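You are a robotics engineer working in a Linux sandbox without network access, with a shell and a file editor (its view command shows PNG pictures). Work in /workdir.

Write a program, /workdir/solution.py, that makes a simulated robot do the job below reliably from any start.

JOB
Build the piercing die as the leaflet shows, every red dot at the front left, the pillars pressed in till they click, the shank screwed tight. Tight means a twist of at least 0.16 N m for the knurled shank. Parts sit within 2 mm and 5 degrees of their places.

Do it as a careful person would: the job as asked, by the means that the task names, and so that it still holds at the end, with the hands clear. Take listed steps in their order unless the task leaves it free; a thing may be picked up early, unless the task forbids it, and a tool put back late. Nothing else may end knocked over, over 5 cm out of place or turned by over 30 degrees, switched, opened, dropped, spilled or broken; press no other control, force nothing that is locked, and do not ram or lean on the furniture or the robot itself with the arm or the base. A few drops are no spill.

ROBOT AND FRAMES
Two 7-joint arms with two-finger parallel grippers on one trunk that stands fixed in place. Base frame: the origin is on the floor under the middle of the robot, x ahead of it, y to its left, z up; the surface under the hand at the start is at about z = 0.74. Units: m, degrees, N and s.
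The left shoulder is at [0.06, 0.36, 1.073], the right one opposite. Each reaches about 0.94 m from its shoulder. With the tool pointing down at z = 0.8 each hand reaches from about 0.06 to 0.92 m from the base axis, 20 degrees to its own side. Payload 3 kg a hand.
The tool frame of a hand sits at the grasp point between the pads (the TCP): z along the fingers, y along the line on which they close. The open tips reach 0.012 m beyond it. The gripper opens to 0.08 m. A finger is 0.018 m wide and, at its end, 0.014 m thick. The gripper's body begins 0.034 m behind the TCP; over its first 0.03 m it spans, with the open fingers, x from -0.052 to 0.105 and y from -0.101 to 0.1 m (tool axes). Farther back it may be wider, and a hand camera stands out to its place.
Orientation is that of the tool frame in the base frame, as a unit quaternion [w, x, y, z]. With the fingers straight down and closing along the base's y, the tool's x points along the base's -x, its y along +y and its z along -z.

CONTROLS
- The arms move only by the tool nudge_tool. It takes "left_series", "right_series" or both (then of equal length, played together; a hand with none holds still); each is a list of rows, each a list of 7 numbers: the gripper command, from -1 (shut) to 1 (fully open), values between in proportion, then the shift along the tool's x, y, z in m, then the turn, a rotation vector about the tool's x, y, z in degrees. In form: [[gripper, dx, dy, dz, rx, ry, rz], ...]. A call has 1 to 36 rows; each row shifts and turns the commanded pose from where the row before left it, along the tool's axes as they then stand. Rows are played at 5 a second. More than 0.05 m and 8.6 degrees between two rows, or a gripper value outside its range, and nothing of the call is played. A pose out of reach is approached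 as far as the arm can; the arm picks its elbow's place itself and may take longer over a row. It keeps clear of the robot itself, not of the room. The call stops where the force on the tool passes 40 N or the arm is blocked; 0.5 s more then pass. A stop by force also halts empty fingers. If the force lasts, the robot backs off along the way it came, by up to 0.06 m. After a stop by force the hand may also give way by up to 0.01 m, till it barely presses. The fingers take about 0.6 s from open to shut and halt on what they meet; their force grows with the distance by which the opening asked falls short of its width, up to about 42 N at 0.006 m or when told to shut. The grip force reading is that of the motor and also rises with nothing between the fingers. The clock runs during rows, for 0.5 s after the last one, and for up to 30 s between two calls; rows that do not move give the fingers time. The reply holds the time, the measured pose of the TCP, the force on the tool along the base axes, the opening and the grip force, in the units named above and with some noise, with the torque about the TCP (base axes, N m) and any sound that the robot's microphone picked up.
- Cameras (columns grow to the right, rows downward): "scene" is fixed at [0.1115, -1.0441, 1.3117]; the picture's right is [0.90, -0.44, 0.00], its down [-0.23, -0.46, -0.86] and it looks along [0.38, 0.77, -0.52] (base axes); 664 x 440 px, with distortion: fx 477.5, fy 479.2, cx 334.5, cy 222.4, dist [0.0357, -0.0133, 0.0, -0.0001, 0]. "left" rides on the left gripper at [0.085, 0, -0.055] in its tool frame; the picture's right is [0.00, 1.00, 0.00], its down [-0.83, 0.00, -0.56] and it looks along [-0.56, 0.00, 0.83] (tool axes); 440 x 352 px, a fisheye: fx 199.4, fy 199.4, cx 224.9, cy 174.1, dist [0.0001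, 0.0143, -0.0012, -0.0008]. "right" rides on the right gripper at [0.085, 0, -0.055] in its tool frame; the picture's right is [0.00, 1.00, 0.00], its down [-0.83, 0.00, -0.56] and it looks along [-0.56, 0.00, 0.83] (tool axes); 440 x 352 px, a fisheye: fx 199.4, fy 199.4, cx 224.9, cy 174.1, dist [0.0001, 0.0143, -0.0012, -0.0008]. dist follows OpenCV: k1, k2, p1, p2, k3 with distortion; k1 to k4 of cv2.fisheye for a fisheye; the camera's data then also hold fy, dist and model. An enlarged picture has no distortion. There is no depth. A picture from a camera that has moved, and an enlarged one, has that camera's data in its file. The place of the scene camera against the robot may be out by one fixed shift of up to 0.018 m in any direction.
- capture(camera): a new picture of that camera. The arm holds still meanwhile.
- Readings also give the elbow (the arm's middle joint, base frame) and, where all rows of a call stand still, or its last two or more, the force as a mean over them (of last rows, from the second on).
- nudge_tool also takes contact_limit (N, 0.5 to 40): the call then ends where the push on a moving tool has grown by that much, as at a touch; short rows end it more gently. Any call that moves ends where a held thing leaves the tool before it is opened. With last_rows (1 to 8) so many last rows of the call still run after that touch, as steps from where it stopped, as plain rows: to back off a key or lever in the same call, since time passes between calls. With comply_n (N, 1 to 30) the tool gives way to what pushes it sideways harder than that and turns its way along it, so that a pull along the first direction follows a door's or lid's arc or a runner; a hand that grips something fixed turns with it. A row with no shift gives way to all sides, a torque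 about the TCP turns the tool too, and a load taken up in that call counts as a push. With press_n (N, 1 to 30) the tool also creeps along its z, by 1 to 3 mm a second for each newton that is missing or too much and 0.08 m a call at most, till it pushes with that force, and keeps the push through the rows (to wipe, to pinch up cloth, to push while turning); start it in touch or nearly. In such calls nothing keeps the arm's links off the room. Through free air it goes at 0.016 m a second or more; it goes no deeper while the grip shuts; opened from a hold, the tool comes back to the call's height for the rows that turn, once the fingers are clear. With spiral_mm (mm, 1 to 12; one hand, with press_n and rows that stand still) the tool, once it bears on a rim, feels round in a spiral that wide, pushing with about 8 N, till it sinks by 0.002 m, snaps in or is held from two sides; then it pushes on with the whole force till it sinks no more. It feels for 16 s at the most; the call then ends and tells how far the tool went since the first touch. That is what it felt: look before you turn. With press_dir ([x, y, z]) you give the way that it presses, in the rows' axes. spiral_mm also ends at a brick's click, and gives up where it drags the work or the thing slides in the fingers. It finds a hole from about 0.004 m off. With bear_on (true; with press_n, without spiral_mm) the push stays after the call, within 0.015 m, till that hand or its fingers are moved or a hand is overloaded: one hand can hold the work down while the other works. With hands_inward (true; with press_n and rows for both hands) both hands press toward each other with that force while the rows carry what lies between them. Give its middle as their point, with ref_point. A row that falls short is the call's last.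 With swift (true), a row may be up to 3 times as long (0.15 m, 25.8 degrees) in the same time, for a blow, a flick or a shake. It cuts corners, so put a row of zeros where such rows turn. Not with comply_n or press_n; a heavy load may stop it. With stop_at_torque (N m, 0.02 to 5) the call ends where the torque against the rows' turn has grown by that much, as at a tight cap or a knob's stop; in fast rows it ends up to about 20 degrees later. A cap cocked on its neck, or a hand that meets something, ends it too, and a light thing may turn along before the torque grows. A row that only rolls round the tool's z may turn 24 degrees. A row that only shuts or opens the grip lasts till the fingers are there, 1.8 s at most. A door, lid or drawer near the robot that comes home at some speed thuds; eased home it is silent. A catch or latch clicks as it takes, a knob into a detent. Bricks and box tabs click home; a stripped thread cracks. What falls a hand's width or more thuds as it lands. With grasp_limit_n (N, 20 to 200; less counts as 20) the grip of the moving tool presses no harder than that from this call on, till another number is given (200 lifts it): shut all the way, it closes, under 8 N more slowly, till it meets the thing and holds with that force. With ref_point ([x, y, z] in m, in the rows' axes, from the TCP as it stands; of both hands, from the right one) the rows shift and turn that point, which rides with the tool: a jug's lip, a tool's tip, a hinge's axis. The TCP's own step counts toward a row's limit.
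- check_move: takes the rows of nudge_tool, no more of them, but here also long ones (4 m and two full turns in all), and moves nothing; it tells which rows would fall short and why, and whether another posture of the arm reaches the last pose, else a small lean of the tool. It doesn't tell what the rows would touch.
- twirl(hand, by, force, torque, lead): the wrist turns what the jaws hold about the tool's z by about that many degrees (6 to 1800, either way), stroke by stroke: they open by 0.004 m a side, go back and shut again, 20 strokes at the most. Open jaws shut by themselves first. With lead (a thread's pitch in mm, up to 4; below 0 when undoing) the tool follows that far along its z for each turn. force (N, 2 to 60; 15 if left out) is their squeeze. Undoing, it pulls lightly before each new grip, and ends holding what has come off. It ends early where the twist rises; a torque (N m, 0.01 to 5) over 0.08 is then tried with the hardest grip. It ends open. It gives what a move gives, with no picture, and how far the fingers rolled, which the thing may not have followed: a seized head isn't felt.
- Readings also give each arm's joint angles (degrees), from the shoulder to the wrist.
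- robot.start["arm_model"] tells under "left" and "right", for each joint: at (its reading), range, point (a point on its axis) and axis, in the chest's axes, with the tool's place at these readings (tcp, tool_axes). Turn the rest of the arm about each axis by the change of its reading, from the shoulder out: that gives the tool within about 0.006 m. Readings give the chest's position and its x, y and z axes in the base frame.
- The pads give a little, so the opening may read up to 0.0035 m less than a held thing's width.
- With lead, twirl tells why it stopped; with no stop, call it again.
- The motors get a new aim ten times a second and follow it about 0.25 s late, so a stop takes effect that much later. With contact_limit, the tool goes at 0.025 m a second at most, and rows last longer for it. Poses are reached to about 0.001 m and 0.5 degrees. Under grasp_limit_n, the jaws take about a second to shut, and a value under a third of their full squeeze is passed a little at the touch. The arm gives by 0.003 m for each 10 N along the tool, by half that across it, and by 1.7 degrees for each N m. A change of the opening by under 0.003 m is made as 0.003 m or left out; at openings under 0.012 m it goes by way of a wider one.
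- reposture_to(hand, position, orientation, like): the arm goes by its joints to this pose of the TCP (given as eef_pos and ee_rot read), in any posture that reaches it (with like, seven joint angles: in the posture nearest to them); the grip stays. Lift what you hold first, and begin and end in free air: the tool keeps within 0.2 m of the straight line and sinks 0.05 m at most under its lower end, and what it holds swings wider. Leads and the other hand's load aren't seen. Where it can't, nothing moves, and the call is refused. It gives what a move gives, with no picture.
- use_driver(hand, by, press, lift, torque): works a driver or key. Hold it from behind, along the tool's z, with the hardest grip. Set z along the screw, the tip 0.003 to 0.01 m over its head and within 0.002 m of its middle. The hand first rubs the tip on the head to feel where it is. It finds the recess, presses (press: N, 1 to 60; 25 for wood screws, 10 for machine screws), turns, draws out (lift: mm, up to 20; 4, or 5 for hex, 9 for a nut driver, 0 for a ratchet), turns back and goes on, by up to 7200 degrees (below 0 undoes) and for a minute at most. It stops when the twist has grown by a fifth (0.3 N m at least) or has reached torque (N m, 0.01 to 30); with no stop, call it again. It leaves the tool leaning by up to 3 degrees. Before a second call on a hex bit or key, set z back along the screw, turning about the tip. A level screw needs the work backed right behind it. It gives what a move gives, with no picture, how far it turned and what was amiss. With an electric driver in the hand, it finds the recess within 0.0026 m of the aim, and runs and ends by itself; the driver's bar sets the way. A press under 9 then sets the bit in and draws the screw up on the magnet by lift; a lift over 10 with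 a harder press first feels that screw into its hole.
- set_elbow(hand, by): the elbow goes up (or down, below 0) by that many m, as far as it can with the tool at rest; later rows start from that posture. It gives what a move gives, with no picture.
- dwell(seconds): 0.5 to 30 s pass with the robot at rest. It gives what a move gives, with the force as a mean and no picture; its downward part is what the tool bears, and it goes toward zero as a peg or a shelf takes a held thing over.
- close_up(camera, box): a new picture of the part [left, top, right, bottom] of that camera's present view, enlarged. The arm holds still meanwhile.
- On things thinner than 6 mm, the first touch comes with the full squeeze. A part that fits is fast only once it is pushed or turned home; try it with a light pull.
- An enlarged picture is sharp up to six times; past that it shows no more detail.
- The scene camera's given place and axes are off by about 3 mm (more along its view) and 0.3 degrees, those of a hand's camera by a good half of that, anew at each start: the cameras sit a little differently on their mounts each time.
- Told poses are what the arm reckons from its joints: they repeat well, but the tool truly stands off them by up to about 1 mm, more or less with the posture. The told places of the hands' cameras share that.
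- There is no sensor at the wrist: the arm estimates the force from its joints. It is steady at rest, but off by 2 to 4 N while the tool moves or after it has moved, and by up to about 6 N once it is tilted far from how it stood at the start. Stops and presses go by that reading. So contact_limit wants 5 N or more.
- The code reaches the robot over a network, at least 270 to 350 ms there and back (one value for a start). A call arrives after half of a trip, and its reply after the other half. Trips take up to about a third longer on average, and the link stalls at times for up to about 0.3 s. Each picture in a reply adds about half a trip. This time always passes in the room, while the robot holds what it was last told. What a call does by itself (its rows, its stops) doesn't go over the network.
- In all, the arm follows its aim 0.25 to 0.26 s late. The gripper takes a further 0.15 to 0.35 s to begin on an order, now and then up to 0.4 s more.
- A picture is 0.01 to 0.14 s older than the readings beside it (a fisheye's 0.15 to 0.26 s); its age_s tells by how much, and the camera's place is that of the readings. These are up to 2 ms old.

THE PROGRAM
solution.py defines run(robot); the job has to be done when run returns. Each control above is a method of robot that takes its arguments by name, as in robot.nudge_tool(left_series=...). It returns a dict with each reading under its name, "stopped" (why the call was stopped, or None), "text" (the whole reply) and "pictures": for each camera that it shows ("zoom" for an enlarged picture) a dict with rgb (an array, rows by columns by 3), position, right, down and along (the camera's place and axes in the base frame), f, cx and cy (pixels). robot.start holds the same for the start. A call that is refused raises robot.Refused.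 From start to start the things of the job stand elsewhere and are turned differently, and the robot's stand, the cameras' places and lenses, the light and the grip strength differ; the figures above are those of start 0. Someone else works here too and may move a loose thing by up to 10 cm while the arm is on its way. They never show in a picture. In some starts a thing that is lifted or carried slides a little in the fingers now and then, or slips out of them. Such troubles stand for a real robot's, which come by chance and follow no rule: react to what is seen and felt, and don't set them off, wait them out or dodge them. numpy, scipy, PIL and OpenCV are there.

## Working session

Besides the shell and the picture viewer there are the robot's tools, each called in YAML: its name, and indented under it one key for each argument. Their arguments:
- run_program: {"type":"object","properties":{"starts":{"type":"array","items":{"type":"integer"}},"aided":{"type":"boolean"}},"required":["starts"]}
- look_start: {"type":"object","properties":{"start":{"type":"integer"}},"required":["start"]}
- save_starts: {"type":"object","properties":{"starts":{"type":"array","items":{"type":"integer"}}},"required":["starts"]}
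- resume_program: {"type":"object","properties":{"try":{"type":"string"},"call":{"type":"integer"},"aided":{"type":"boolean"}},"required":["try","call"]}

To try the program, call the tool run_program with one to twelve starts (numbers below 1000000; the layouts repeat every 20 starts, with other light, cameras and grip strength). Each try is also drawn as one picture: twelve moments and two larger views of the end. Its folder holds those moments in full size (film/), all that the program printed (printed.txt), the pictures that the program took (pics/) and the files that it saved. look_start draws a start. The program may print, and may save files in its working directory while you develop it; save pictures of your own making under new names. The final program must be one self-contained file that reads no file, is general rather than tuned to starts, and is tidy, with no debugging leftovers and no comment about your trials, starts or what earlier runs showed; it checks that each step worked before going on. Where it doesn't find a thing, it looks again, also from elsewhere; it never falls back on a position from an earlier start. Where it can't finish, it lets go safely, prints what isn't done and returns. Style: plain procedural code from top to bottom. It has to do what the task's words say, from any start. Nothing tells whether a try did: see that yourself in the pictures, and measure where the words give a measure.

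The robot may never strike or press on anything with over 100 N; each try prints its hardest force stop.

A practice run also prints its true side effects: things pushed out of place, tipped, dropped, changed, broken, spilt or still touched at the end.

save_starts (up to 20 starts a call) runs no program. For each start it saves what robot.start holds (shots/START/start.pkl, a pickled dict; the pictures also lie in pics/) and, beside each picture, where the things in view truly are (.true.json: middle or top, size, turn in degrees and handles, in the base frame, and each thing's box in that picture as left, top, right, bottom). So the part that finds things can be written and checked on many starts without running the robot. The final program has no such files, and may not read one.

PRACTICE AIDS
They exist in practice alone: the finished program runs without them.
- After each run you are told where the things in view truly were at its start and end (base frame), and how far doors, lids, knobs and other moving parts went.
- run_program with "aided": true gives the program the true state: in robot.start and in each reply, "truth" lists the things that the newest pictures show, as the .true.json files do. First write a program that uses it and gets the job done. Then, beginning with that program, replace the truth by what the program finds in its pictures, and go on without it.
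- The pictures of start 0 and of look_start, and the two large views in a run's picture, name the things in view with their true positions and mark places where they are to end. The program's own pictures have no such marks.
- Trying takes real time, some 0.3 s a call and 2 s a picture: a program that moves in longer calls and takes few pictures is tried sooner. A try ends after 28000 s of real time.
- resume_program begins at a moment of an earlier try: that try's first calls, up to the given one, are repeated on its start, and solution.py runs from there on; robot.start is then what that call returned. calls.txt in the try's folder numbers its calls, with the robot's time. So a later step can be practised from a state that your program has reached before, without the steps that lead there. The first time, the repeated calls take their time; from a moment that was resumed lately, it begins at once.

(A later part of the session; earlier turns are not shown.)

View /workdir/runs/037_start510/film.png

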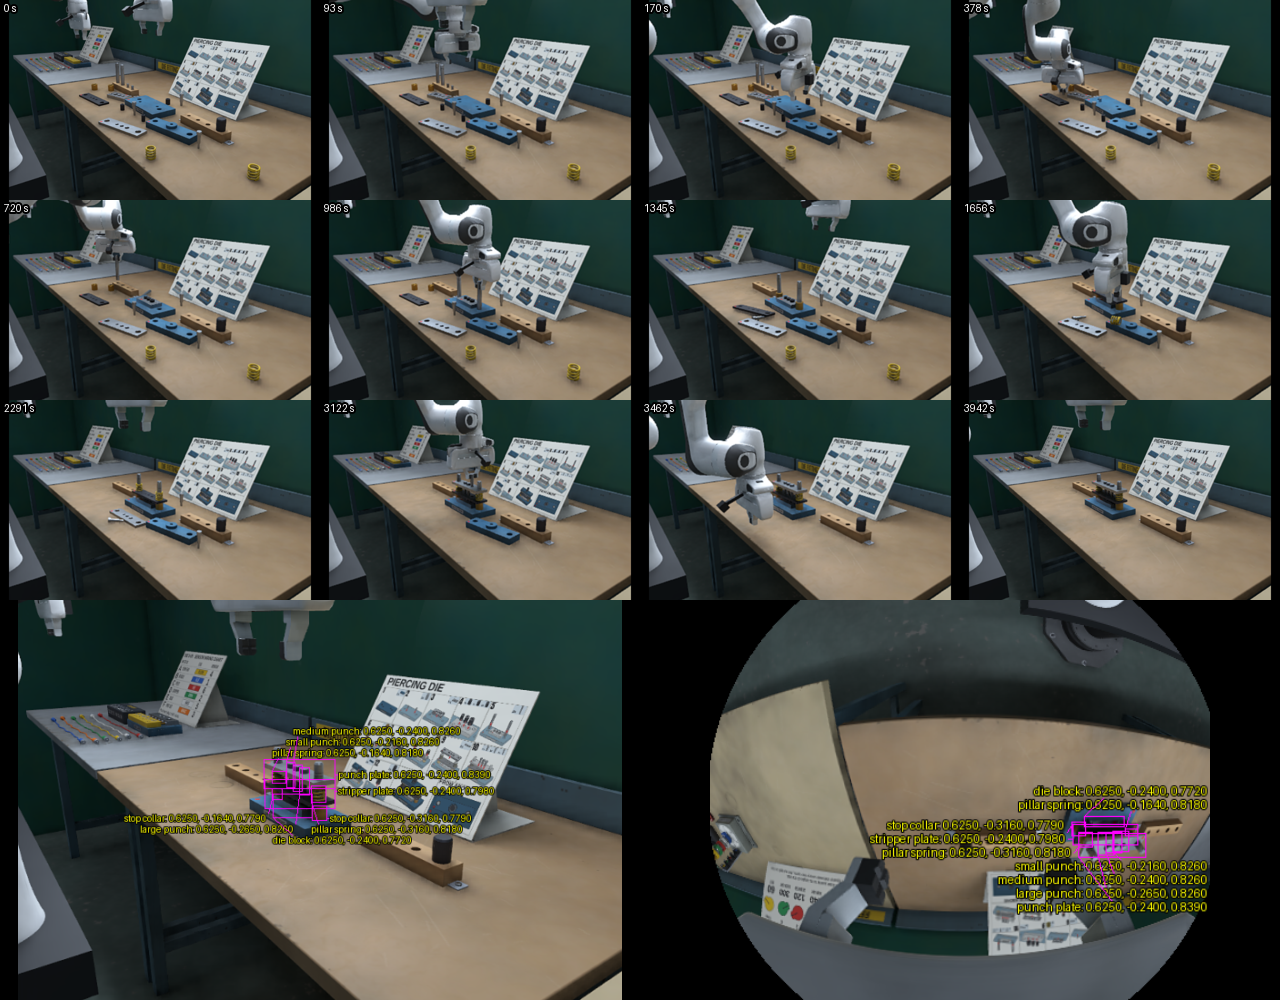

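```bash
cd /workdir/dev; cat s1.py s2.py
```

```text
"""Build the piercing die: find the parts with the hand cameras, then fit them in the leaflet's order.

Lengths are in metres unless marked MM. A pose is a 4 x 4 matrix. A thing's own frame lies in the middle
of its underside with z up; a plate's x runs along it and its red dot is at -x, -y.
"""
from itertools import product

import cv2
import numpy as np
from numpy.linalg import inv, norm
from scipy.ndimage import maximum_filter1d
from scipy.optimize import linear_sum_assignment
from scipy.spatial.transform import Rotation

MM = 0.001
TABLE = 0.74
UP = np.array([0.0, 0.0, 1.0])
SIDE = {"left": 1, "right": -1}
OTHER = {"left": "right", "right": "left"}

ROBOT = None
READ = {}      # the newest readings
ARM = {}       # for each hand: commanded pose, finger command, camera mount, held thing
THINGS = []    # everything that is known to stand on the bench
LOST = []      # things that are no longer where they were last seen


class Trouble(Exception):
    """A step did not work out."""


# ---------------------------------------------------------------- poses

def shift(x=0.0, y=0.0, z=0.0):
    pose = np.eye(4)
    pose[:3, 3] = x, y, z
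    return pose


def turn(axis, degrees):
    c, s = np.cos(np.radians(degrees)), np.sin(np.radians(degrees))
    i, j = {"x": (1, 2), "y": (2, 0), "z": (0, 1)}[axis]
    pose = np.eye(4)
    pose[i, i], pose[i, j], pose[j, i], pose[j, j] = c, -s, s, c
    return pose


def twist(step):
    """The pose made of a shift step[:3] and a rotation vector step[3:] in radians."""
    pose = shift(*step[:3])
    pose[:3, :3] = cv2.Rodrigues(np.array(step[3:], float))[0]
    return pose


def apply(pose, points):
    return np.asarray(points) @ pose[:3, :3].T + pose[:3, 3]


def rotation_between(a, b):
    """The rotation vector from pose a to pose b in the axes of a, in degrees."""
    return np.degrees(Rotation.from_matrix(a[:3, :3].T @ b[:3, :3]).as_rotvec())


def wrap(degrees):
    return (degrees + 180) % 360 - 180


def yaw_of(pose):
    """How far a pose is turned about the vertical, judged by its y axis."""
    return float(np.degrees(np.arctan2(-pose[0, 1], pose[1, 1])))


def tilt_of(pose):
    return float(np.degrees(np.arccos(np.clip(pose[2, 2], -1, 1))))


def tool_pose(position, yaw=0.0, pitch=0.0):
    """Fingers down and turned by yaw; a positive pitch raises the camera's side."""
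    return shift(*position) @ turn("z", yaw) @ turn("y", 180 + pitch)


def lifted(pose, height):
    return shift(z=height) @ pose


# ---------------------------------------------------------------- shapes (given in mm)
# An edge point is a row of place and direction. A solid is a row of x, y, bottom, top, half length and
# half width; a half width of 0 makes it a cylinder.

def ring(radius, z, x=0.0, y=0.0):
    angle = np.linspace(0, 2 * np.pi, int(16 + 2 * radius), endpoint=False)
    c, s = np.cos(angle), np.sin(angle)
    return np.c_[(x + radius * c) * MM, (y + radius * s) * MM, np.full(len(c), z * MM), -s, c, 0 * c]


def line(a, b, spacing=5.0):
    a, b = np.array(a, float), np.array(b, float)
    count = max(int(norm(b - a) / spacing), 2)
    share = (np.arange(count)[:, None] + 0.5) / count
    return np.c_[(a + share * (b - a)) * MM, np.tile((b - a) / norm(b - a), (count, 1))]


def outline(length, width, z, x=0.0):
    corners = [(x + i * length / 2, j * width / 2, z) for i, j in ((-1, -1), (1, -1), (1, 1), (-1, 1))]
    return np.vstack([line(corners[i - 1], corners[i]) for i in range(4)])


def turned_part(colour, steps, face, bore=0.0, girdles=()):
    """A round part, from its steps (radius, bottom, top), its top face's radius, its bore's and more rings on it."""
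    radius, _, height = steps[-1]
    edges = [ring(face, height)] + ([ring(bore, height)] if bore else []) + [ring(*girdle) for girdle in girdles]
    return {"round": True, "colour": colour, "height": height * MM, "width": 2 * radius * MM,
            "radius": radius * MM, "bore": bore * MM, "edges": np.vstack(edges),
            "face": ring((face + bore) / 2, height)[:, :3],
            "solids": np.array([[0, 0, low, high, r, 0] for r, low, high in steps]) * MM}


def plate_face(length, width, height, holes, dots=()):
    edges = [outline(length, width, height)] + [ring(r, height, x, y) for x, y, r in [*holes, *dots]]
    edges += [ring(r - 1, height - 1, x, y) for x, y, r in holes]
    return {"height": height * MM, "edges": np.vstack(edges), "holes": [*holes, *dots], "bores": holes,
            "solids": np.array([[0, 0, 0, height, length / 2, width / 2]]) * MM}


def plate_part(colour, length, width, height, holes, dot):
    """A plate, with its holes (x, y, radius at the top), its red dot (x, y, radius) and its looks from below."""
    return {"round": False, "colour": colour, "width": width * MM, "radius": length / 2 * MM,
            "dot": np.array([*dot[:2], height]) * MM, "face": outline(length - 12, width - 12, height)[:, :3],
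            "under": plate_face(length, width, height, [(x, -y, r) for x, y, r in holes]),
            **plate_face(length, width, height, holes, [dot])}


def row_of_holes(*radii):
    return [(x, 0, radius) for x, radius in zip(ROW, radii)]


SIZES = ("small", "medium", "large")
ROW = (-24, 0, 25)
DOWEL_HOLES = [(-44, -15, 7.3), (46, 11, 7.3)]
PILLAR_HOLES = [(-76, 0, 10.3), (76, 0, 10.3)]

SHAPES = {
    "lower shoe": plate_part("blue", 220, 110, 24, DOWEL_HOLES + PILLAR_HOLES, (-96, -42, 6)),
    "die block": plate_part("steel", 112, 54, 16, DOWEL_HOLES + row_of_holes(8.3, 9.8, 11.3), (-26, -20, 4.8)),
    "stripper plate": plate_part("black", 188, 50, 8, PILLAR_HOLES + row_of_holes(4.8, 5.8, 6.8), (-86, -18, 4.8)),
    "punch plate": plate_part("steel", 188, 50, 10, PILLAR_HOLES + row_of_holes(6.3, 7.3, 8.3), (-86, -18, 4.8)),
    "upper shoe": plate_part("blue", 192, 54, 22, PILLAR_HOLES, (-88, -20, 4.8)),
    "dowel": turned_part("steel", [(6, 0, 28)], 5, 0, [(6, 26.4), (6, 1.6), (5, 0)]),
    "pillar": turned_part("steel", [(9, 0, 130)], 7, 0, [(9, z) for z in (126.8, 110.8, 109.8, 104.7, 103.7, 18, 1)]),
    "collar": turned_part("brass", [(15, 0, 30)], 14.3, 10.3, [(15, 0.5), (10.3, 0)]),
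    "spring": turned_part("yellow", [(15, 0, 32)], 15, 10),
    "shank": turned_part("black", [(5, 0, 12), (15.2, 12, 52)], 13, 0, [(15, 12.5), (4.5, 0)]),
    "rack": {"round": False, "colour": "wood", "height": 6 * MM, "radius": 122 * MM, "edges": outline(200, 44, 30),
             "holes": [(x, 0, 14) for x in (-111, 111)],
             "solids": np.array([[0, 0, 0, 30, 100, 22], [0, 0, 0, 6, 122, 12]]) * MM},
    "leaflet": {"round": False, "height": 315 * MM, "radius": 275 * MM,
                "solids": np.array([[85, 0, -20, 315, 85, 215]]) * MM},
}
for step, size in enumerate(SIZES):
    SHAPES[size + " button"] = turned_part("black", [(7 + 1.5 * step, 0, 26)], 6.2 + 1.5 * step, 3.9 + step,
                                           [(7 + 1.5 * step, 0.6), (3.9 + step, 0)])
    SHAPES[size + " punch"] = turned_part("steel", [(3 + step, 0, 16), (5 + step, 16, 46), (8 + step, 46, 56)],
                                          7.2 + step, 0, [(3 + step, 0.4), (8 + step, 46.4), (8 + step, 54.7)])
SHAPES["spring"]["coils"] = np.vstack([ring(12.6, 2.4), ring(12.6, 29.6)])
SHAPES["upper shoe"]["edges"] = np.vstack([SHAPES["upper shoe"]["edges"], ring(19, 32), ring(6, 32)])
SHAPES["upper shoe"]["solids"] = np.vstack([SHAPES["upper shoe"]["solids"], np.array([0, 0, 22, 32, 19.5, 0]) * MM])
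SHAPES["upper shoe"]["holes"] += [(0, 0, 22)]
SHAPES["upper shoe"]["under"] = plate_face(192, 54, 32, PILLAR_HOLES + row_of_holes(9.3, 10.3, 11.3))
SHAPES["upper shoe"]["under"]["solids"] = np.array([[0, 0, 10, 32, 96, 27], [0, 0, 0, 10, 19.5, 0]]) * MM

TWICE = ("dowel", "pillar", "collar", "spring", "rack")
EITHER_END_UP = ("dowel", "button", "collar", "spring")
IN_RACK = {"dowel": 49 * MM, "pillar": 136 * MM, "shank": 70 * MM}    # how high their tops stand at first


def hand_solids(gap):
    """The gripper as boxes in its tool frame."""
    half = gap / 2 / MM
    boxes = [[0, side * (half + 7), -8, 12, 10, 7] for side in (-1, 1)]
    boxes += [[0, side * (half + 9.5), -16, -8, 11, 9.5] for side in (-1, 1)]
    boxes += [[0, side * (half + 13), -36, -16, 11, 13] for side in (-1, 1)]
    boxes += [[0, 0, -60, -34, 23, 101], [0, 0, -105, -60, 32, 103], [-41, 0, -100, -54, 11, 18],
              [88, 0, -85, -48, 18, 14], [57, 0, -110, -72, 28, 6], [0, 0, -215, -105, 46, 0]]
    return np.array(boxes) * MM


def new_thing(kind, pose, state="loose"):
    return face_up({"kind": kind, "pose": pose, "state": state})


def face_up(thing):
    return {**thing, **SHAPES[thing["kind"]], "overturned": False, "edgewise": False}


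def face_down(plate):
    return {**face_up(plate), **plate["under"], "overturned": True}


def on_edge(plate):
    """The plate as it stands on a long edge, with its top toward -y."""
    plate = face_up(plate)
    (_, _, _, thickness, half_length, half_width), *bosses = plate["solids"]
    length, width = 2 * half_length / MM, 2 * half_width / MM
    pose, edges = shift(0, thickness / 2, half_width) @ turn("x", 90), np.vstack([plate["edges"], outline(length, width, 0)])
    solids = [[0, 0, 0, 2 * half_width, half_length, thickness / 2]]
    solids += [[0, (thickness - low - high) / 2, half_width - r, half_width + r, r, (high - low) / 2] for _, _, low, high, r, _ in bosses]
    return {**plate, "overturned": True, "edgewise": True, "height": 2 * half_width, "solids": np.array(solids), "holes": [],
            "bores": [], "edges": np.c_[apply(pose, edges[:, :3]), edges[:, 3:] @ pose[:3, :3].T]}


def standing(x, y, yaw=0.0, z=TABLE):
    return shift(x, y, z) @ turn("z", yaw)


def lying(kind, x, y, yaw, z=TABLE):
    """The pose of a round part that lies on its side with its middle over x, y and its top toward yaw."""
    solids, middle = SHAPES[kind]["solids"], SHAPES[kind]["height"] / 2
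    _, _, shoulder, _, radius, _ = solids[-1]
    slope = (radius - solids[0, 4]) / shoulder if shoulder > middle else 0.0
    return (standing(x, y, yaw, z + radius - slope * (shoulder - middle))
            @ turn("y", 90 - np.degrees(slope)) @ shift(z=-middle))


def is_lying(thing):
    return thing["round"] and tilt_of(thing["pose"]) > 45


def is_level(thing):
    return tilt_of(thing["pose"]) < 0.5


def last_word(thing):
    return thing["kind"].split()[-1]


def middle_of(thing):
    return apply(thing["pose"], [0, 0, thing["height"] / 2])


def corners_of(thing):
    """The corners of the boxes round a thing's solids."""
    corners = [(x + i * a, y + j * (b or a), z) for x, y, low, high, a, b in thing["solids"]
               for i in (-1, 1) for j in (-1, 1) for z in (low, high)]
    return apply(thing["pose"], corners)


def top_of(thing):
    return apply(thing["pose"], [0, 0, thing["height"]])


def distance_to(solids, points):
    """How far each point, given in the solids' frame, is outside of them."""
    nearest = np.full(len(points), 9.0)
    for x, y, low, high, a, b in solids:
        dx, dy = np.abs(points[:, 0] - x), np.abs(points[:, 1] - y)
        gaps = [dx - a, dy - b] if b else [np.hypot(dx, dy) - a]
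        gaps = np.array(gaps + [np.maximum(low - points[:, 2], points[:, 2] - high)])
        nearest = np.minimum(nearest, norm(np.maximum(gaps, 0), axis=0) + np.minimum(gaps.max(0), 0))
    return nearest


def blocked(solids, eye, points, grow, trim):
    """Which points the solids, made wider and shorter by so much, hide from the eye; all in their frame."""
    rays = points - eye
    rays[np.abs(rays) < 1e-9] = 1e-9
    hidden = np.zeros(len(points), bool)
    for x, y, low, high, a, b in solids:
        spans = [(np.array([[low + trim], [high - trim]]) - eye[2]) / rays[:, 2]]
        if b:
            spans += [(middle + np.array([[-1], [1]]) * (half + grow) - eye[i]) / rays[:, i]
                      for i, middle, half in ((0, x, a), (1, y, b))]
        else:
            away = eye[:2] - [x, y]
            square = (rays[:, :2] ** 2).sum(1)
            closest = -rays[:, :2] @ away / square
            room = closest ** 2 - (away @ away - (a + grow) ** 2) / square
            spans.append(closest + np.array([[-1], [1]]) * np.sqrt(np.maximum(room, 0)))
        spans = np.array(spans)
        hidden |= np.maximum(spans.min(1).max(0), 0) < np.minimum(spans.max(1).min(0), 1) - 1e-6
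    return hidden
```

```bash
cd /workdir/dev; cat s8b.py
```

```text
# ---------------------------------------------------------------- taking

def snapshot(hand, thing, margin=6 * MM):
    return photo(hand, np.vstack([around(corner, margin) for corner in corners_of(thing)]))


def rename(thing, kind):
    """Let the thing change names with a doubtful one of this kind. Returns whether it did."""
    others = [other for other in LOST + THINGS
              if other["kind"] == kind != thing["kind"] and other["state"] == "loose" and not other.get("sure")]
    if others:
        print(f"What was taken for the {thing['kind']} is the {kind}.")
        others[0].update(SHAPES[thing["kind"]], kind=thing["kind"], sought=False)
        thing.update(SHAPES[kind], kind=kind)
    return bool(others)


def size_seen(thing, pictures):
    """Which of the buttons or punches a standing one looks like."""
    rated = [(0.3, thing["kind"])]
    for kind in [size + " " + last_word(thing) for size in SIZES]:
        score = fit([new_thing(kind, thing["pose"])], pictures, [2, 2, 0, 0, 0, 0], reach=1.5 * MM)
        rated.append((score * (1.5 if kind == thing["kind"] else 1), kind))
    print("  size", [round(score, 2) for score, _ in rated[1:]])  # DEBUG
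    return max(rated)[1]


def ring_seen(thing, picture):
    """Whether a collar or spring looks like the one or the other: the brightness swings over a spring's coils."""
    eye = apply(inv(thing["pose"]), picture["pose"][:3, 3])
    angles = np.arctan2(eye[1], eye[0]) + np.radians([-30, -15, 0, 15, 30])
    points = np.array([(14.5 * np.cos(angle), 14.5 * np.sin(angle), z) for angle in angles for z in range(4, 27)])
    points = apply(thing["pose"], points * MM)
    light = np.where(in_sight(picture, points, thing), colours_at(picture, points)[:, 1], np.nan).reshape(len(angles), -1)
    swings = np.abs(2 * light[:, 3:-3] - light[:, 6:] - light[:, :-6])
    swings = swings[np.isfinite(swings)]
    print("  ripple", len(swings), len(swings) and round(np.median(swings), 3))  # DEBUG
    if len(swings) < 30:
        return thing["kind"]
    thing["sure"] = True
    return "spring" if np.median(swings) > 0.075 else "collar"


def locate(thing, pictures, reach):
    """Fit a thing to the pictures, looking this far round. Raises if the last one does not show it there."""
    before = thing["pose"]
    best_pose(thing, pictures[-1:], grid_poses(before, reach, reach / 10), reach / 8)
    if thing["kind"].startswith(SIZES) and not (is_lying(thing) or thing.get("sure")):
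        if rename(thing, size_seen(thing, pictures)):
            raise Trouble("the parts were mixed up")
    play = [2, 2, 0.6, 0, 0, 0 if thing["round"] else 2] if is_level(thing) else [2, 2, 1, 1.5, 1.5, 2]
    fit([thing], pictures, play, pivot=shift(*middle_of(thing)), reach=1.0 * MM if is_level(thing) else 2 * MM)
    score = fit([thing], pictures[-1:], [0.1, 0.1, 0, 0, 0, 0])
    if is_lying(thing):
        score *= 0.5 + overlap(thing, pictures[-1:])
    print("  look", round(score, 2), DEBUG_six(inv(before) @ thing["pose"]))  # DEBUG
    DEBUG_mark("look " + thing["kind"], thing)  # DEBUG
    if score < 0.22:
        thing["pose"] = before
        lose(thing)
        raise Trouble(f"the {thing['kind']} is not where it was")


def check_dot(thing, picture):
    """Make sure that a plate's red dot is not at its other end."""
    if "dot" in thing and not thing["overturned"]:
        dots = apply(thing["pose"], [thing["dot"], thing["dot"] * [-1, -1, 1]])
        seen, (red, green, _) = in_sight(picture, dots, thing), colours_at(picture, dots).T
        print("  dot", seen, (red - green).round(2))  # DEBUG
        if seen[1] and red[1] - green[1] > 0.1 and not (seen[0] and red[0] - green[0] > 0.05):
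            thing["pose"] = thing["pose"] @ turn("z", 180)
            raise Trouble(f"the {thing['kind']} lies the other way round")


def check_neighbours(hand, thing):
    """Make sure that the loose things round this one still stand where they did."""
    others = [other for other in THINGS if other["state"] == "loose" and other is not thing
              and norm(other["pose"][:3, 3] - thing["pose"][:3, 3]) < 0.1 + other["radius"]]
    if others:
        picture = photo(hand, np.vstack([corners_of(other) for other in others + [thing]]))
        for other in others:
            if len(edges_in(picture, other)) > 0.6 * len(other["edges"]):
                before = other["pose"]
                score = fit([other], [picture], [2, 2, 0, 0, 0, 1], pivot=shift(*middle_of(other)), reach=3 * MM)
                print("  neighbour", other["kind"], round(score, 2), DEBUG_six(inv(before) @ other["pose"])[:2])  # DEBUG
                DEBUG_mark("neighbours", *others)  # DEBUG
                other["pose"] = before
                if score < 0.15:
                    lose(other)
                    raise Trouble(f"the {other['kind']} has been moved")


def close_on(hand, thing, grip, width):
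    """Shut the fingers on a thing that is to lie in them like this. Returns whether it is there."""
    set_gap(hand, 0.0)
    excess = READ[hand + "_width"] + 1.0 * MM - width
    if thing["kind"].startswith(SIZES) and width < thing["height"]:
        step = {"button": 3 * MM, "punch": 2 * MM}[last_word(thing)]
        size = SIZES.index(thing["kind"].split()[0]) + round(excess / step)
        if 0 <= size < len(SIZES) and rename(thing, SIZES[size] + " " + last_word(thing)):
            excess = 0.0
        thing["sure"] = abs(excess) < step / 2
    if abs(excess) > 3.5 * MM:
        return False
    ARM[hand].update(held=thing, grip=grip, width=READ[hand + "_width"], sight=None, misses=0)
    thing["state"] = "held"
    return True


def take(plan):
    """Grip the thing as planned and lift it."""
    hand, thing = plan["hand"], plan["thing"]
    arm = ARM[hand]
    print("take", thing["kind"], DEBUG_plan(plan))  # DEBUG
    park(OTHER[hand])
    if is_askew(hand):
        park(hand)
    thing["pose"], approach = plan["frame"], inv(plan["frame"]) @ plan["take"]
    tips = apply(plan["take"], hand_skin(0.04)[:2 * len(FINGER_SKIN)])[:, 2].min()
    depth = corners_of(thing)[:, 2].max() - tips
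    arm["gap"] = min(plan["gap"], 0.08)
    travel(hand, lifted(plan["take"], depth + 0.06))
    pictures = [snapshot(hand, thing, 14 * MM)]
    locate(thing, pictures, 8 * MM)
    check_dot(thing, pictures[0])
    check_neighbours(hand, thing)
    if move(hand, lifted(thing["pose"] @ approach, depth + 8 * MM), step=0.015, contact_limit=12):
        arm["failed"].append(plan["take"])
        raise Trouble(f"the hand met something above the {thing['kind']}")
    pictures.append(snapshot(hand, thing))
    locate(thing, pictures, 3 * MM)
    if thing["kind"] in ("collar", "spring") and rename(thing, ring_seen(thing, pictures[-1])):
        raise Trouble("the parts were mixed up")
    goal = thing["pose"] @ approach
    if move(hand, goal, step=0.005, contact_limit=9) and measured(hand)[2, 3] > goal[2, 3] + 3 * MM:
        arm["failed"].append(goal)
        lose(thing)
        raise Trouble(f"the fingers met something beside the {thing['kind']}")
    grip, miss = inv(plan["grip"]), apply(inv(goal), measured(hand)[:3, 3])
    thing["stood"] = thing["pose"]
    if not close_on(hand, thing, shift(-miss[0], 0, -miss[2]) @ grip, plan["width"]):
        lose(thing)
        raise Trouble(f"the fingers did not close on the {thing['kind']}")
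    check_hold(hand)
    rise = next((rise for rise in np.arange(0.016, 0.06, 0.004) if room_for(hand, lifted(arm["aim"], rise)) > 12 * MM), 0.06)
    move(hand, lifted(arm["aim"], rise), step=0.01)


def drag(thing, hand, pose, way):
    """Pull the thing along the bench under the shut finger tips, or push it over with them."""
    arm, before = ARM[hand], middle_of(thing)
    print("drag", thing["kind"], hand, DEBUG_six(pose), way, READ["time"])  # DEBUG
    park(OTHER[hand])
    set_gap(hand, 0.0)
    travel(hand, lifted(pose, 0.05))
    locate(thing, [snapshot(hand, thing, 14 * MM)], 8 * MM)
    pose = shift(*(middle_of(thing) - before)) @ pose
    move(hand, lifted(pose, 10 * MM), step=0.01, contact_limit=9)
    move(hand, lifted(pose, -6 * MM), step=0.002, contact_limit=7)
    pressing = lifted(arm["aim"], -(3 if thing["round"] else 5.5) * MM)
    move(hand, pressing, shift(*way) @ pressing, step=0.003, contact_limit=32)
    print("  dragged", force_on(hand), ((measured(hand) - pressing)[:3, 3] * 1000).round(1))  # DEBUG
    move(hand, lifted(arm["aim"], 0.05), step=0.01)
    thing["pose"] = shift(*way) @ thing["pose"]
    thing.pop("stood", None)
    lose(thing)


def check_hold(hand):
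    """See how the thing sits between the fingers."""
    arm = ARM[hand]
    thing, before = arm["held"], arm["grip"]
    thing["pose"] = measured(hand) @ before
    picture = snapshot(hand, thing, 10 * MM)
    tool = picture["tool"]
    thing["pose"] = tool @ before
    score = fit([thing], [picture], [0.7, 0.7, 0.7, 0.3, 0.5, 0.3], pivot=tool, reach=1.2 * MM)
    if arm["sight"] and score < 0.8 * arm["sight"]:
        steady, kept = score, thing["pose"]
        poses = [tool @ shift(x, 0, z) @ turn("y", pitch) @ before for pitch in np.arange(-21, 21.1, 1.5)
                 for x in np.arange(-4, 4.1) * MM for z in np.arange(-4, 20.1) * MM]
        best_pose(thing, [picture], np.array(poses), 0.8 * MM)
        score = fit([thing], [picture], [2, 0.5, 2, 0.3, 3, 0.3], pivot=tool, reach=1.2 * MM)
        print("  slid?", round(steady, 2), round(score, 2), DEBUG_six(inv(tool) @ thing["pose"] @ inv(before)))  # DEBUG
        if score < 1.15 * steady:
            score, thing["pose"] = steady, kept
    arm["grip"] = inv(tool) @ thing["pose"]
    arm["sight"] = arm["sight"] or score
    print("  hold", round(score, 2), DEBUG_six(arm["grip"] @ inv(before)), READ[hand + "_width"])  # DEBUG
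    DEBUG_mark("hold", thing)  # DEBUG


def let_go(hand):
    arm = ARM[hand]
    arm["held"] = None
    set_gap(hand, arm["width"] + 9 * MM)


def hand_over(hand):
    """Pass a fallen part to the other hand, which takes it by its top. Returns whether it could."""
    arm, other = ARM[hand], OTHER[hand]
    thing, meeting = arm["held"], plan_meeting(hand)
    if not meeting:
        return False
    print("hand over", hand, DEBUG_six(meeting[0]), DEBUG_six(inv(arm["grip"]) @ inv(meeting[0]) @ meeting[1]), READ["time"])  # DEBUG
    DEBUG_state("meet")  # DEBUG
    grip = inv(meeting[1]) @ meeting[0] @ arm["grip"]
    travel(hand, meeting[0])
    check_hold(hand)
    goal = thing["pose"] @ inv(grip)
    ARM[other]["gap"] = thing["width"] + 14 * MM
    reposture(other, lifted(goal @ shift(z=-0.06), 1.0 - goal[2, 3]))
    travel(other, goal @ shift(z=-0.06))
    stopped = move(other, goal, step=0.006, contact_limit=8)
    if stopped or not close_on(other, thing, grip, thing["width"]):
        set_gap(other, thing["width"] + 14 * MM)
        move(other, goal @ shift(z=-0.06), step=0.01)
        park(other)
        return False
    let_go(hand)
    move(hand, arm["aim"] @ shift(z=-0.06), step=0.01)
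    park(hand)
    if thing["overturned"]:
        ARM[other].update(grip=flipped(thing, grip), misses=2)
        thing.update(face_up(thing))
    check_hold(other)
    return True


# ---------------------------------------------------------------- seating

def seat_of(step):
    return known("lower shoe")[0]["pose"] @ shift(*np.array(step[1:4]) * MM)


def move_die(pose):
    """Take the lower shoe, with all that is on it, to be at this pose."""
    shoe = known("lower shoe")[0]
    change = pose @ inv(shoe["pose"])
    for thing in [shoe] + [thing for thing in THINGS if thing["state"] == "fitted"]:
        thing["pose"] = change @ thing["pose"]


def sight_die(hand, pictures):
    """Fit the die, as far as it is built, to this hand's pictures."""
    shoe = known("lower shoe")[0]
    move_die(ARM[hand]["shoe"])
    guides = [thing for thing in THINGS if thing["state"] == "fitted" and (thing["kind"] == "pillar" or not thing["round"])]
    before = shoe["pose"]
    score = fit([shoe] + guides, pictures, [1, 1, 0.5, 0, 0, 0.15])
    for thing in THINGS:
        if thing["state"] == "fitted" and not any(thing is guide for guide in guides):
            thing["pose"] = shoe["pose"] @ inv(before) @ thing["pose"]
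    print("  die", round(score, 2), DEBUG_six(inv(before) @ shoe["pose"]))  # DEBUG
    DEBUG_mark("die", shoe, *guides)  # DEBUG


def height_over(hand, seat):
    return apply(inv(seat), ARM[hand]["held"]["pose"][:3, 3])[2]


def lower_into(hand, seat, goal, entry):
    """Lower the held part step by step to the goal height over its seat, giving way to what pushes it aside."""
    arm = ARM[hand]
    height, stalls = entry + 1.5 * MM, 0
    move(hand, lifted(seat, height) @ inv(arm["grip"]), step=0.003)
    calm = force_on(hand)
    while height > goal and stalls < 8:
        push = force_on(hand) - calm
        print("   in", round(height / MM, 1), push.round(1), DEBUG_six(inv(seat) @ arm["held"]["pose"])[:3].round(1))  # DEBUG
        if norm(push[:2]) > 1.8:
            seat = shift(*(0.15 * MM * push[:2])) @ seat
        stalls = stalls + 1 if push[2] > 2.5 else 0
        if push[2] < 2.5 + 2 * max(stalls - 1, 0):
            height = max(height - (1.2 * MM if height > entry - 6 * MM or stalls else 6 * MM), goal)
        move(hand, lifted(seat, height) @ inv(arm["grip"]), step=0.003, trust=0)
    print("   end", round(height / MM, 1), (force_on(hand) - calm).round(1), DEBUG_six(inv(seat) @ arm["held"]["pose"])[:3].round(1))  # DEBUG
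    return height_over(hand, seat) < max(goal, 0) + 2.5 * MM


def press_home(hand):
    """Press the held pillar down till it clicks."""
    arm = ARM[hand]
    down = (-arm["aim"][2, :3]).tolist()
    if "snap" not in arm["heard"]:
        move(hand, arm["aim"], rest=10, press_n=30, press_dir=down)
    for step in (1 * MM, 3 * MM, 6 * MM):
        if "snap" not in arm["heard"]:
            move(hand, lifted(arm["aim"], -24 * MM), step=step)
    return "snap" in arm["heard"]


def twirl(hand, degrees, torque):
    """Turn the shank, which the open fingers then let go of. Returns why that ended, or an empty text."""
    reply = note(ROBOT.twirl(hand=hand, by=degrees, lead=1.5 * np.sign(degrees), torque=torque, force=20))
    ARM[hand].update(aim=measured(hand), gap=READ[hand + "_width"], held=None)
    print("  twirl", DEBUG_short(reply).split("right_grip_force")[-1], DEBUG_six(measured(hand))[:3], force_on(hand))  # DEBUG
    return reply["stopped"] or ""


def screw_tight(hand):
    """Turn the shank in till the twist is well over what is asked. Returns whether it got there."""
    for _ in range(4):
        stopped = twirl(hand, 1080, 0.25)
        if stopped:
            return "torque asked" in stopped
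    return False


def insert(hand, step, seat, fall):
    """Bring the held part to its seat in the die and let go of it."""
    arm = ARM[hand]
    thing, spin, entry = arm["held"], inv(seat_of(step)) @ seat, (step[4] - step[3]) * MM
    print("put", step, hand, round(yaw_of(seat @ inv(arm["grip"]))), fall, READ["time"], len(DEBUG_LOG))  # DEBUG
    move_die(arm["shoe"])
    travel(hand, lifted(seat_of(step) @ spin @ inv(arm["grip"]), entry + 22 * MM))
    pictures = []
    for height in (6 * MM, None):
        check_hold(hand)
        pictures.append(photo(hand, around(lifted(seat_of(step), entry)[:3, 3], 0.05 if thing["round"] else 0.12)))
        sight_die(hand, pictures)
        if height:
            move(hand, lifted(seat_of(step) @ spin @ inv(arm["grip"]), entry + height), step=0.01)
    seat = seat_of(step) @ spin
    DEBUG_state("seat")  # DEBUG
    arm["heard"] = ""
    went = lower_into(hand, seat, 6 * MM if thing["kind"] == "shank" else fall or -1.5 * MM, entry)
    if not went and height_over(hand, seat) > entry - 5 * MM:
        move(hand, lifted(seat, entry + 8 * MM) @ inv(arm["grip"]), step=0.003)
        arm["misses"] += 1
        raise Trouble(f"the {thing['kind']} did not go in")
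    if thing["kind"] == "pillar":
        thing["fast"] = press_home(hand)
        print("  click", thing["fast"], DEBUG_six(inv(seat) @ thing["pose"])[:3])  # DEBUG
    if thing["kind"] == "shank":
        DEBUG_state("screw")  # DEBUG
        thing["fast"] = screw_tight(hand)
    else:
        let_go(hand)


def height_seen(hand, thing, seat, entry):
    """Rise from the part and see how far over its seat it stands. None if it does not show there."""
    pictures, thing["pose"] = [], seat
    for rise in (0.03, 0.05):
        move(hand, lifted(ARM[hand]["aim"], rise), step=rise / 3)
        pictures.append(snapshot(hand, thing, 10 * MM))
        ARM[hand]["gap"] = max(ARM[hand]["gap"], min(thing["width"] + 10 * MM, 0.08))
    best_pose(thing, pictures, np.array([lifted(seat, z) for z in np.arange(-6 * MM, entry + 4 * MM, 0.5 * MM)]), 1 * MM)
    rated = []
    for thing["pose"] in (thing["pose"], seat):
        rated.append((fit([thing], pictures, [1, 1, 3, 0, 0, 0 if thing["round"] else 1]), thing["pose"]))
    score, thing["pose"] = max(rated, key=lambda entry: entry[0])
    print("  after", thing["kind"], round(score, 2), DEBUG_six(inv(seat) @ thing["pose"])[:3])  # DEBUG
    DEBUG_mark("after", thing)  # DEBUG
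    return thing["pose"][2, 3] - seat[2, 3] if score > 0.22 else None


def tamp(hand, thing, seat):
    """Push the part down with the finger tips. Returns how far over its seat it then stands."""
    arm = ARM[hand]
    tip = np.array([9 * np.clip(-10 * arm["aim"][2, 0], -1, 1), 0, 12]) * MM
    top = apply(seat, [0, 0, thing["solids"][:, 3].max()])
    goals = [shift(*(top + x * MM * seat[:3, 0] - apply(arm["aim"], tip))) @ arm["aim"]
             for x in ((0,) if thing["round"] else (0, 22, -22))]
    goal = max(goals, key=lambda goal: clearance(apply(goal, hand_skin(0)), [thing], 2 * MM))
    set_gap(hand, 0.0)
    move(hand, lifted(goal, max(thing["pose"][2, 3] - seat[2, 3], 0) + 10 * MM), step=0.01, contact_limit=10)
    move(hand, lifted(goal, -8 * MM), step=0.002, contact_limit=12)
    height = apply(measured(hand), tip)[2] - top[2]
    if thing["kind"] == "pillar" and abs(height) < 4 * MM:
        thing["fast"] = press_home(hand)
    print("  tamp", round(height / MM, 1), thing.get("fast"))  # DEBUG
    move(hand, lifted(arm["aim"], 0.03), step=0.01)
    return height


def screw_on(hand, thing, seat, entry):
    """Take hold of the shank where it stands in the boss and turn it on. Returns how far over its seat it ends."""
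    arm = ARM[hand]
    arm["gap"] = thing["width"] + 16 * MM
    goal = tool_pose(top_of(thing) - 16 * MM * UP, yaw_of(arm["aim"]))
    if not move(hand, lifted(goal, 0.04)) and not move(hand, goal, step=0.005, contact_limit=9):
        if thing.get("fast"):
            twirl(hand, -540, 1.0)
        thing["fast"] = screw_tight(hand)
    return height_seen(hand, thing, seat, entry)


def put(hand, step, seat, fall):
    """Fit the held part, then see, and if in doubt feel, that it is home."""
    thing, entry, slipped = ARM[hand]["held"], (step[4] - step[3]) * MM, False
    spin, thing["fast"] = inv(seat_of(step)) @ seat, False
    try:
        insert(hand, step, seat, fall)
    except Trouble:
        if ARM[hand]["held"] or norm(thing["pose"][:2, 3] - seat[:2, 3]) > 0.02:
            raise
        slipped = True
        regain(thing)
    thing["state"], seat = "fitted", seat_of(step) @ spin
    height = height_seen(hand, thing, seat, entry)
    on_pillar = thing["kind"] in ("collar", "spring")
    for felt in (False, True, True):
        fast = thing["fast"] or thing["kind"] not in ("pillar", "shank")
        if height is None or height < (-7 if on_pillar else -4) * MM:
            thing.update(pose=seat, seat=seat)
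            lose(thing)
            raise Trouble(f"the {thing['kind']} is not in its place")
        if fast and abs(height) < (7 * MM if on_pillar else 2.2 * MM) and (felt or on_pillar or not slipped):
            thing["pose"] = seat
            return
        if not on_pillar:
            height = screw_on(hand, thing, seat, entry) if thing["kind"] == "shank" else tamp(hand, thing, seat)
    thing.update(state="loose", pose=lifted(seat, height or 0))
    raise Trouble(f"the {thing['kind']} did not go home")


def set_down(hand, seat):
    """Put the held part on the bench in this pose."""
    arm = ARM[hand]
    thing = arm["held"]
    print("set down", thing["kind"], DEBUG_six(seat), READ["time"])  # DEBUG
    travel(hand, lifted(seat @ inv(arm["grip"]), 0.03))
    check_hold(hand)
    move(hand, lifted(seat, -2 * MM) @ inv(arm["grip"]), step=0.003, contact_limit=7)
    let_go(hand)
    thing.update(state="loose", pose=seat)
    move(hand, lifted(arm["aim"], 0.04), step=0.015)
```

```bash
cd /workdir/dev; cat s6.py s8c.py m_f.py
```

```text
# ---------------------------------------------------------------- keeping clear

def skin_of(solids, spacing):
    """Points spread over the solids' faces."""
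    points = []
    for x, y, low, high, a, b in solids:
        spans = ((x - a, x + a), (y - (b or a), y + (b or a)), (low, high))
        grid = np.stack(np.meshgrid(*[np.linspace(*span, int(np.ptp(span) / spacing) + 2) for span in spans]), -1)
        outer = np.ones(grid.shape[:3], bool)
        outer[1:-1, 1:-1, 1:-1] = False
        grid = grid[outer]
        if not b:
            away = grid[:, :2] - [x, y]
            grid[:, :2] = [x, y] + away * a / np.maximum(norm(away, axis=1, keepdims=True), a)
        points.append(grid)
    return np.vstack(points)


PARKS = {hand: tool_pose([0.36, 0.6 * side, 1.1]) for hand, side in SIDE.items()}
TALLEST_LOOSE = 60 * MM
BODY_SKIN = np.vstack([skin_of(hand_solids(0)[6:11], 11 * MM), skin_of(hand_solids(0)[11:], 25 * MM)])
FINGER_SKIN = skin_of(hand_solids(0)[[1, 3, 5]], 5 * MM)


def hand_skin(gap):
    finger = FINGER_SKIN + [0, gap / 2, 0]
    return np.vstack([finger, finger * [1, -1, 1], BODY_SKIN])


def clearance(points, skip=(), enough=30 * MM):
    """How far the points stay from all known things, each taken with the room under it."""
    nearest = enough
    for thing in THINGS:
        if thing["state"] == "held" or any(thing is other for other in skip):
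            continue
        upright = thing["pose"][2, 2] > 0.99
        reach = 1.2 * thing["radius"] + nearest + (0 if upright else thing["height"])
        near = points[(np.abs(points[:, :2] - thing["pose"][:2, 3]) < reach).all(1)]
        if len(near):
            solids = thing["solids"] - [0, 0, upright, 0, 0, 0]
            nearest = min(nearest, distance_to(solids, apply(inv(thing["pose"]), near)).min())
    return nearest


def room_for(hand, pose, floor=TABLE):
    """The clearance of the hand and of what it holds, a level floor included."""
    arm = ARM[hand]
    points = hand_skin(arm["gap"])
    if arm["held"]:
        points = np.vstack([points, apply(arm["grip"], skin_of(arm["held"]["solids"], 8 * MM))])
    points = apply(pose, points)
    return min(clearance(points), points[:, 2].min() - floor)


def polar(hand, pose):
    """A tool pose as distance and heading from the shoulder, height, lean and the wrist's turn."""
    away, angle = pose[:3, 3] - ARM[hand]["points"][0], heading(hand, pose)
    facing = turn("z", -angle) @ pose
    lean = np.cross(UP, -facing[:3, 2])
    lean *= np.arccos(np.clip(-facing[2, 2], -1, 1)) / max(norm(lean), 1e-9)
    middle = -45 * SIDE[hand]
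    spin = middle + wrap(yaw_of(twist(np.r_[0, 0, 0, -lean]) @ facing) - middle)
    return np.array([np.hypot(*away[:2]), angle, pose[2, 3], *lean[:2], spin])


def from_polar(hand, values):
    distance, angle, z, lean_x, lean_y, spin = values
    return (shift(*ARM[hand]["points"][0][:2], z) @ turn("z", angle) @ twist([distance, 0, 0, lean_x, lean_y, 0])
            @ tool_pose([0, 0, 0], spin))


def travel(hand, goal, again=True):
    """Go round the shoulder to the goal, over the things on the bench; with a load slowly and low."""
    start, loaded = ARM[hand]["aim"], bool(ARM[hand]["held"])
    first, last = polar(hand, start), polar(hand, goal)
    change = np.abs(last - first)
    count = int(max(np.hypot(change[0], np.radians(change[1]) * max(first[0], last[0])) / 0.018,
                    (change[1] + change[5] + np.degrees(np.hypot(*change[3:5]))) / 6)) + 1
    ways = first + np.linspace(0, 1, count + 1)[:, None] * (last - first)
    ways[:, 2] = min(first[2], last[2]) if loaded else ways[:, 2]
    wanted = np.clip(min(room_for(hand, start), room_for(hand, goal)) - 0.5 * MM, 8 * MM, 14 * MM)
    for values in ways[1:-1]:
        while values[2] < 1.25 and room_for(hand, from_polar(hand, values), TABLE + TALLEST_LOOSE * (not loaded)) < wanted:
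            values[2] += 0.008
    ways[[0, -1], 2] = first[2], last[2]
    ways[:, 2] = maximum_filter1d(ways[:, 2], 5)
    path = [from_polar(hand, values) for values in ways[::1 if loaded else 2]] + [from_polar(hand, ways[-1]), goal]
    path = [pose for before, pose in zip([start] + path, path) if np.abs(pose - before).max() > 1e-6] or [goal]
    stopped = move(hand, *path, step=0.02 if loaded else 0.045)
    if stopped == SHORT:
        reached = np.argmin([norm((pose - ARM[hand]["aim"])[:3, 3]) for pose in path])
        move(hand, *([start] + path)[reached:reached // 2:-1] or [start], step=0.02)
        move(hand, lifted(ARM[hand]["aim"], max(PARKS[hand][2, 3] - ARM[hand]["aim"][2, 3], 0)), step=0.02)
        if ARM[hand]["aim"][2, 3] > 0.98:
            reposture(hand, PARKS[hand])
            if again:
                return travel(hand, goal, False)
    if stopped:
        ARM[hand]["failed"].append(goal)
        raise Trouble(f"the {hand} hand was stopped on its way: {stopped}")


def is_askew(hand):
    """Whether the arm has drifted far from its usual posture."""
    usual = posture(hand, ARM[hand]["aim"])
    return usual is None or np.abs(joints_of(hand) - usual).max() > 30


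def reposture(hand, pose):
    """Go by the joints to a pose high in free air, into the arm's usual posture there."""
    usual = posture(hand, pose)
    x, y, z, w = Rotation.from_matrix(pose[:3, :3]).as_quat().tolist()
    try:
        if usual is not None:
            take_in(hand, ROBOT.reposture_to(hand=hand, position=pose[:3, 3].tolist(), orientation=[w, x, y, z],
                                             like=usual.round(1).tolist()), 1)
        print("  reposture", hand, usual is not None and usual.round(), joints_of(hand).round(), DEBUG_six(inv(pose) @ measured(hand)), READ["time"], READ["stopped"])  # DEBUG
    except ROBOT.Refused as refusal:
        print(f"The {hand} arm keeps its posture: {refusal}")


def park(hand):
    if np.abs(ARM[hand]["aim"] - PARKS[hand]).max() > 0.02:
        travel(hand, PARKS[hand])
        if is_askew(hand):
            reposture(hand, PARKS[hand])
# ---------------------------------------------------------------- the job

# For each step of the leaflet: the part, its seat's x, y and z on the lower shoe, and the height at which it enters.
STEPS = ([("dowel", x, y, 12, 24) for x, y, _ in DOWEL_HOLES] + [("die block", 0, 0, 24, 40)]
         + [(size + " button", x, 0, 24, 40) for size, x in zip(SIZES, ROW)]
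         + [("pillar", x, 0, 6, 24) for x in (-76, 76)] + [("collar", x, 0, 24, 136) for x in (-76, 76)]
         + [("stripper plate", 0, 0, 54, 136)] + [("spring", x, 0, 62, 136) for x in (-76, 76)]
         + [("punch plate", 0, 0, 94, 136)] + [(size + " punch", x, 0, 58, 104) for size, x in zip(SIZES, ROW)]
         + [("upper shoe", 0, 0, 104, 136), ("shank", 0, 0, 125.5, 137)])


def rise_for(step):
    return (step[4] - step[3] + 25) * MM


def plan_step(step, things):
    plans = [plan_for(thing, [seat_of(step)], rise_for(step)) for thing in things]
    return min(filter(None, plans), key=lambda plan: plan["cost"], default=None)


def free_spots(thing, on_its_side=False):
    """A few poses on the bench that have room round them and are handy for the arms that will have to go there."""
    x, y = known("lower shoe")[0]["pose"][:2, 3]
    carrier = next((hand for hand in SIDE if ARM[hand]["held"] is thing), nearer_hand(thing["pose"][1, 3]))
    skin, spots, chosen = skin_of(thing["solids"], 12 * MM), [], []
    hand_points = apply(side_grips(thing)[0][1], BODY_SKIN[::3]) if on_its_side else skin[:0]
    for place in [(x + dx, y + dy) for dx in np.arange(-0.19, 0.12, 0.02) for dy in np.arange(-0.51, 0.52, 0.03)]:
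        hand = nearer_hand(place[1])
        away = {hand: norm(place - ARM[hand]["points"][0][:2]) for hand in SIDE}
        awkward = abs(away[hand] - 0.5) + 5 * max(0, away[carrier] - 0.64, away[nearer_hand(y)] - 0.64)
        if on_its_side:
            middle = heading(hand, shift(*place)) - 45 * SIDE[hand]
            poses = [lying(thing["kind"], *place, middle + yaw) for yaw in (-75, 75)]
        else:
            poses = [standing(*place, yaw) for yaw in ((0,) if thing["round"] else (-90, 0))]
        for pose in poses:
            points = apply(pose, skin)
            room = min(clearance(points, [thing], 0.07), 0.015 + clearance(apply(pose, hand_points), [thing], 0.07))
            edge = points[:, 0].min() - x + 0.22
            if room > 0.025 and edge > 0 and norm(place - thing.get("stood", thing["pose"])[:2, 3]) > 0.04:
                spots.append((awkward - 4 * room - 2 * min(edge, 0.1) + 0.1 * abs(place[1] - y), pose))
    for _, pose in sorted(spots, key=lambda entry: entry[0]):
        if len(chosen) < 6 and all(np.abs(pose - old).max() > 0.06 for old in chosen):
            chosen.append(pose)
    return chosen


def plan_aside(thing):
    """A way to move the thing to a free spot, or None."""
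    return plan_for(thing, free_spots(thing), 0.05)


def neighbours_of(thing):
    """The few loose things that are near enough to hinder a hand at this one, nearest first."""
    gaps = [(distance_to(thing["solids"], apply(inv(thing["pose"]) @ other["pose"], skin_of(other["solids"], 0.02))).min(), other)
            for other in THINGS if other["state"] == "loose" and other is not thing]
    return [other for gap, other in sorted(gaps, key=lambda entry: entry[0]) if gap < 0.13][:4]


def plan_room(step):
    """A way to move aside what hinders the step's part, or else that part itself."""
    for thing in known(step[0], "loose"):
        near = neighbours_of(thing)
        for away in [[]] + [[other] for other in near] + [near[:count] for count in range(2, len(near) + 1)]:
            for other in away:
                other["state"] = "held"
            helps = plan_aside(thing) if not away else plan_step(step, [thing]) or plan_aside(thing)
            for other in away:
                other["state"] = "loose"
            plan = helps and (plan_aside(away[-1]) if away else helps)
            if plan:
                return plan
    return None


def in_the_way(step):
    """The loose parts of other steps that lie where this one's part is to go."""
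    points = apply(seat_of(step), skin_of(SHAPES[step[0]]["solids"], 6 * MM))
    return [thing for thing in THINGS if thing["state"] == "loose" and thing["kind"] != step[0]
            and clearance(points, [other for other in THINGS if other is not thing]) < 5 * MM]


def back_off():
    """Raise the empty hands from whatever they were doing."""
    for hand, arm in ARM.items():
        if not arm["held"]:
            if arm["aim"][2, 3] < 1.0:
                if arm["gap"] < READ[hand + "_width"] + 4 * MM and READ[hand + "_width"] > 4 * MM:
                    set_gap(hand, READ[hand + "_width"] + 10 * MM)
                move(hand, lifted(arm["aim"], 1.02 - arm["aim"][2, 3]), step=0.02)
            arm["gap"] = 0.08


def is_crosswise(hand):
    """Whether the held part's axis lies across the fingers."""
    return ARM[hand]["held"]["round"] and ARM[hand]["grip"][2, 2] > -0.66


def put_aside(hand):
    way = way_from_grip(hand, free_spots(ARM[hand]["held"], is_crosswise(hand)), 0.05)
    if not way:
        raise Trouble(f"there is no room to put the {ARM[hand]['held']['kind']} down")
    set_down(hand, way[0])


def drop_gently(hand):
    """Lower the held part till it touches what is under it, and let go."""
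    arm = ARM[hand]
    height = corners_of(arm["held"])[:, 2].min() - TABLE
    move(hand, lifted(arm["aim"], -height), step=0.005, contact_limit=7)
    arm["held"]["state"] = "loose"
    let_go(hand)


def is_home(thing, seat):
    """Whether a part that only has to rest in its seat does so."""
    off = inv(seat) @ thing["pose"]
    return (thing["kind"] not in ("pillar", "shank") and norm(off[:3, 3]) < 2 * MM and tilt_of(off) < 3
            and (thing["round"] or abs(yaw_of(off)) < 3))


def go_on_with(step):
    """Do the next thing that the step needs. Returns whether the step is done."""
    for hand, arm in ARM.items():
        if arm["held"]:
            park(OTHER[hand])
            if is_crosswise(hand) or arm["held"]["overturned"]:
                if not hand_over(hand):
                    put_aside(hand)
                return False
            way = arm["held"]["kind"] == step[0] and arm["misses"] < 2 and way_from_grip(hand, [seat_of(step)], rise_for(step))
            if way:
                put(hand, step, *way)
            else:
                put_aside(hand)
            return bool(way)
    things = known(step[0], "loose")
    for thing in LOST:
        if not thing.get("sought") or (thing["kind"] == step[0] and not things):
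            DEBUG_state("search")  # DEBUG
            search(thing)
            return False
    for thing in things:
        if is_home(thing, seat_of(step)):
            thing.update(state="fitted", pose=seat_of(step))
            return True
    hindrances = in_the_way(step)
    plan = plan_aside(hindrances[0]) if hindrances else plan_step(step, things) or plan_room(step)
    if plan:
        take(plan)
        return False
    for thing in hindrances[:1] or things:
        plan = plan_drag(thing)
        if plan:
            drag(thing, *plan)
            return False
        plan = next(filter(None, map(plan_aside, neighbours_of(thing))), None)
        if plan:
            take(plan)
            return False
    for thing in hindrances[:1] or things:
        thing.pop("stood", None)
        lose(thing)
    raise Trouble(f"there is no way to grip the {step[0]}")


def do_step(step):
    DEBUG_state(STEPS.index(step))  # DEBUG
    troubles = 0
    for _ in range(60):
        try:
            DEBUG_step[0] = STEPS.index(step)  # DEBUG
            if troubles < 7 and go_on_with(step):
                return
            if any(thing.get("sought") and thing["kind"] == step[0] for thing in LOST) and not known(step[0], "loose"):
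                troubles += 4
        except (Trouble, ROBOT.Refused) as trouble:
            troubles += 1
            print(f"Trying again, as {trouble}.")
            print("   at", READ["time"], "pic", len(DEBUG_LOG), [DEBUG_six(t["pose"]) for t in LOST])  # DEBUG
            back_off()
    raise Trouble(f"the {step[0]} could not be brought to its place")


def leave():
    """Put down what a hand still holds and take both hands away from the work."""
    for hand, arm in ARM.items():
        for action in (put_aside, drop_gently):
            try:
                if arm["held"]:
                    action(hand)
            except Trouble as trouble:
                print(f"While letting go: {trouble}.")
    back_off()
    for hand in SIDE:
        try:
            park(hand)
        except Trouble as trouble:
            print(f"While withdrawing: {trouble}.")


def run(robot):
    robot = DEBUG_Robot(robot)  # DEBUG
    set_up(robot)
    to_do = list(STEPS)
    try:
        survey()
        while to_do:
            do_step(to_do[0])
            to_do.pop(0)
        print("The die is built.")
        print("Done", READ["time"])  # DEBUG
    except (Trouble, robot.Refused) as trouble:
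        print(f"Stopping, as {trouble}. Not fitted: {', '.join(step[0] for step in to_do)}.")
    finally:
        DEBUG_dump()  # DEBUG
        leave()
```

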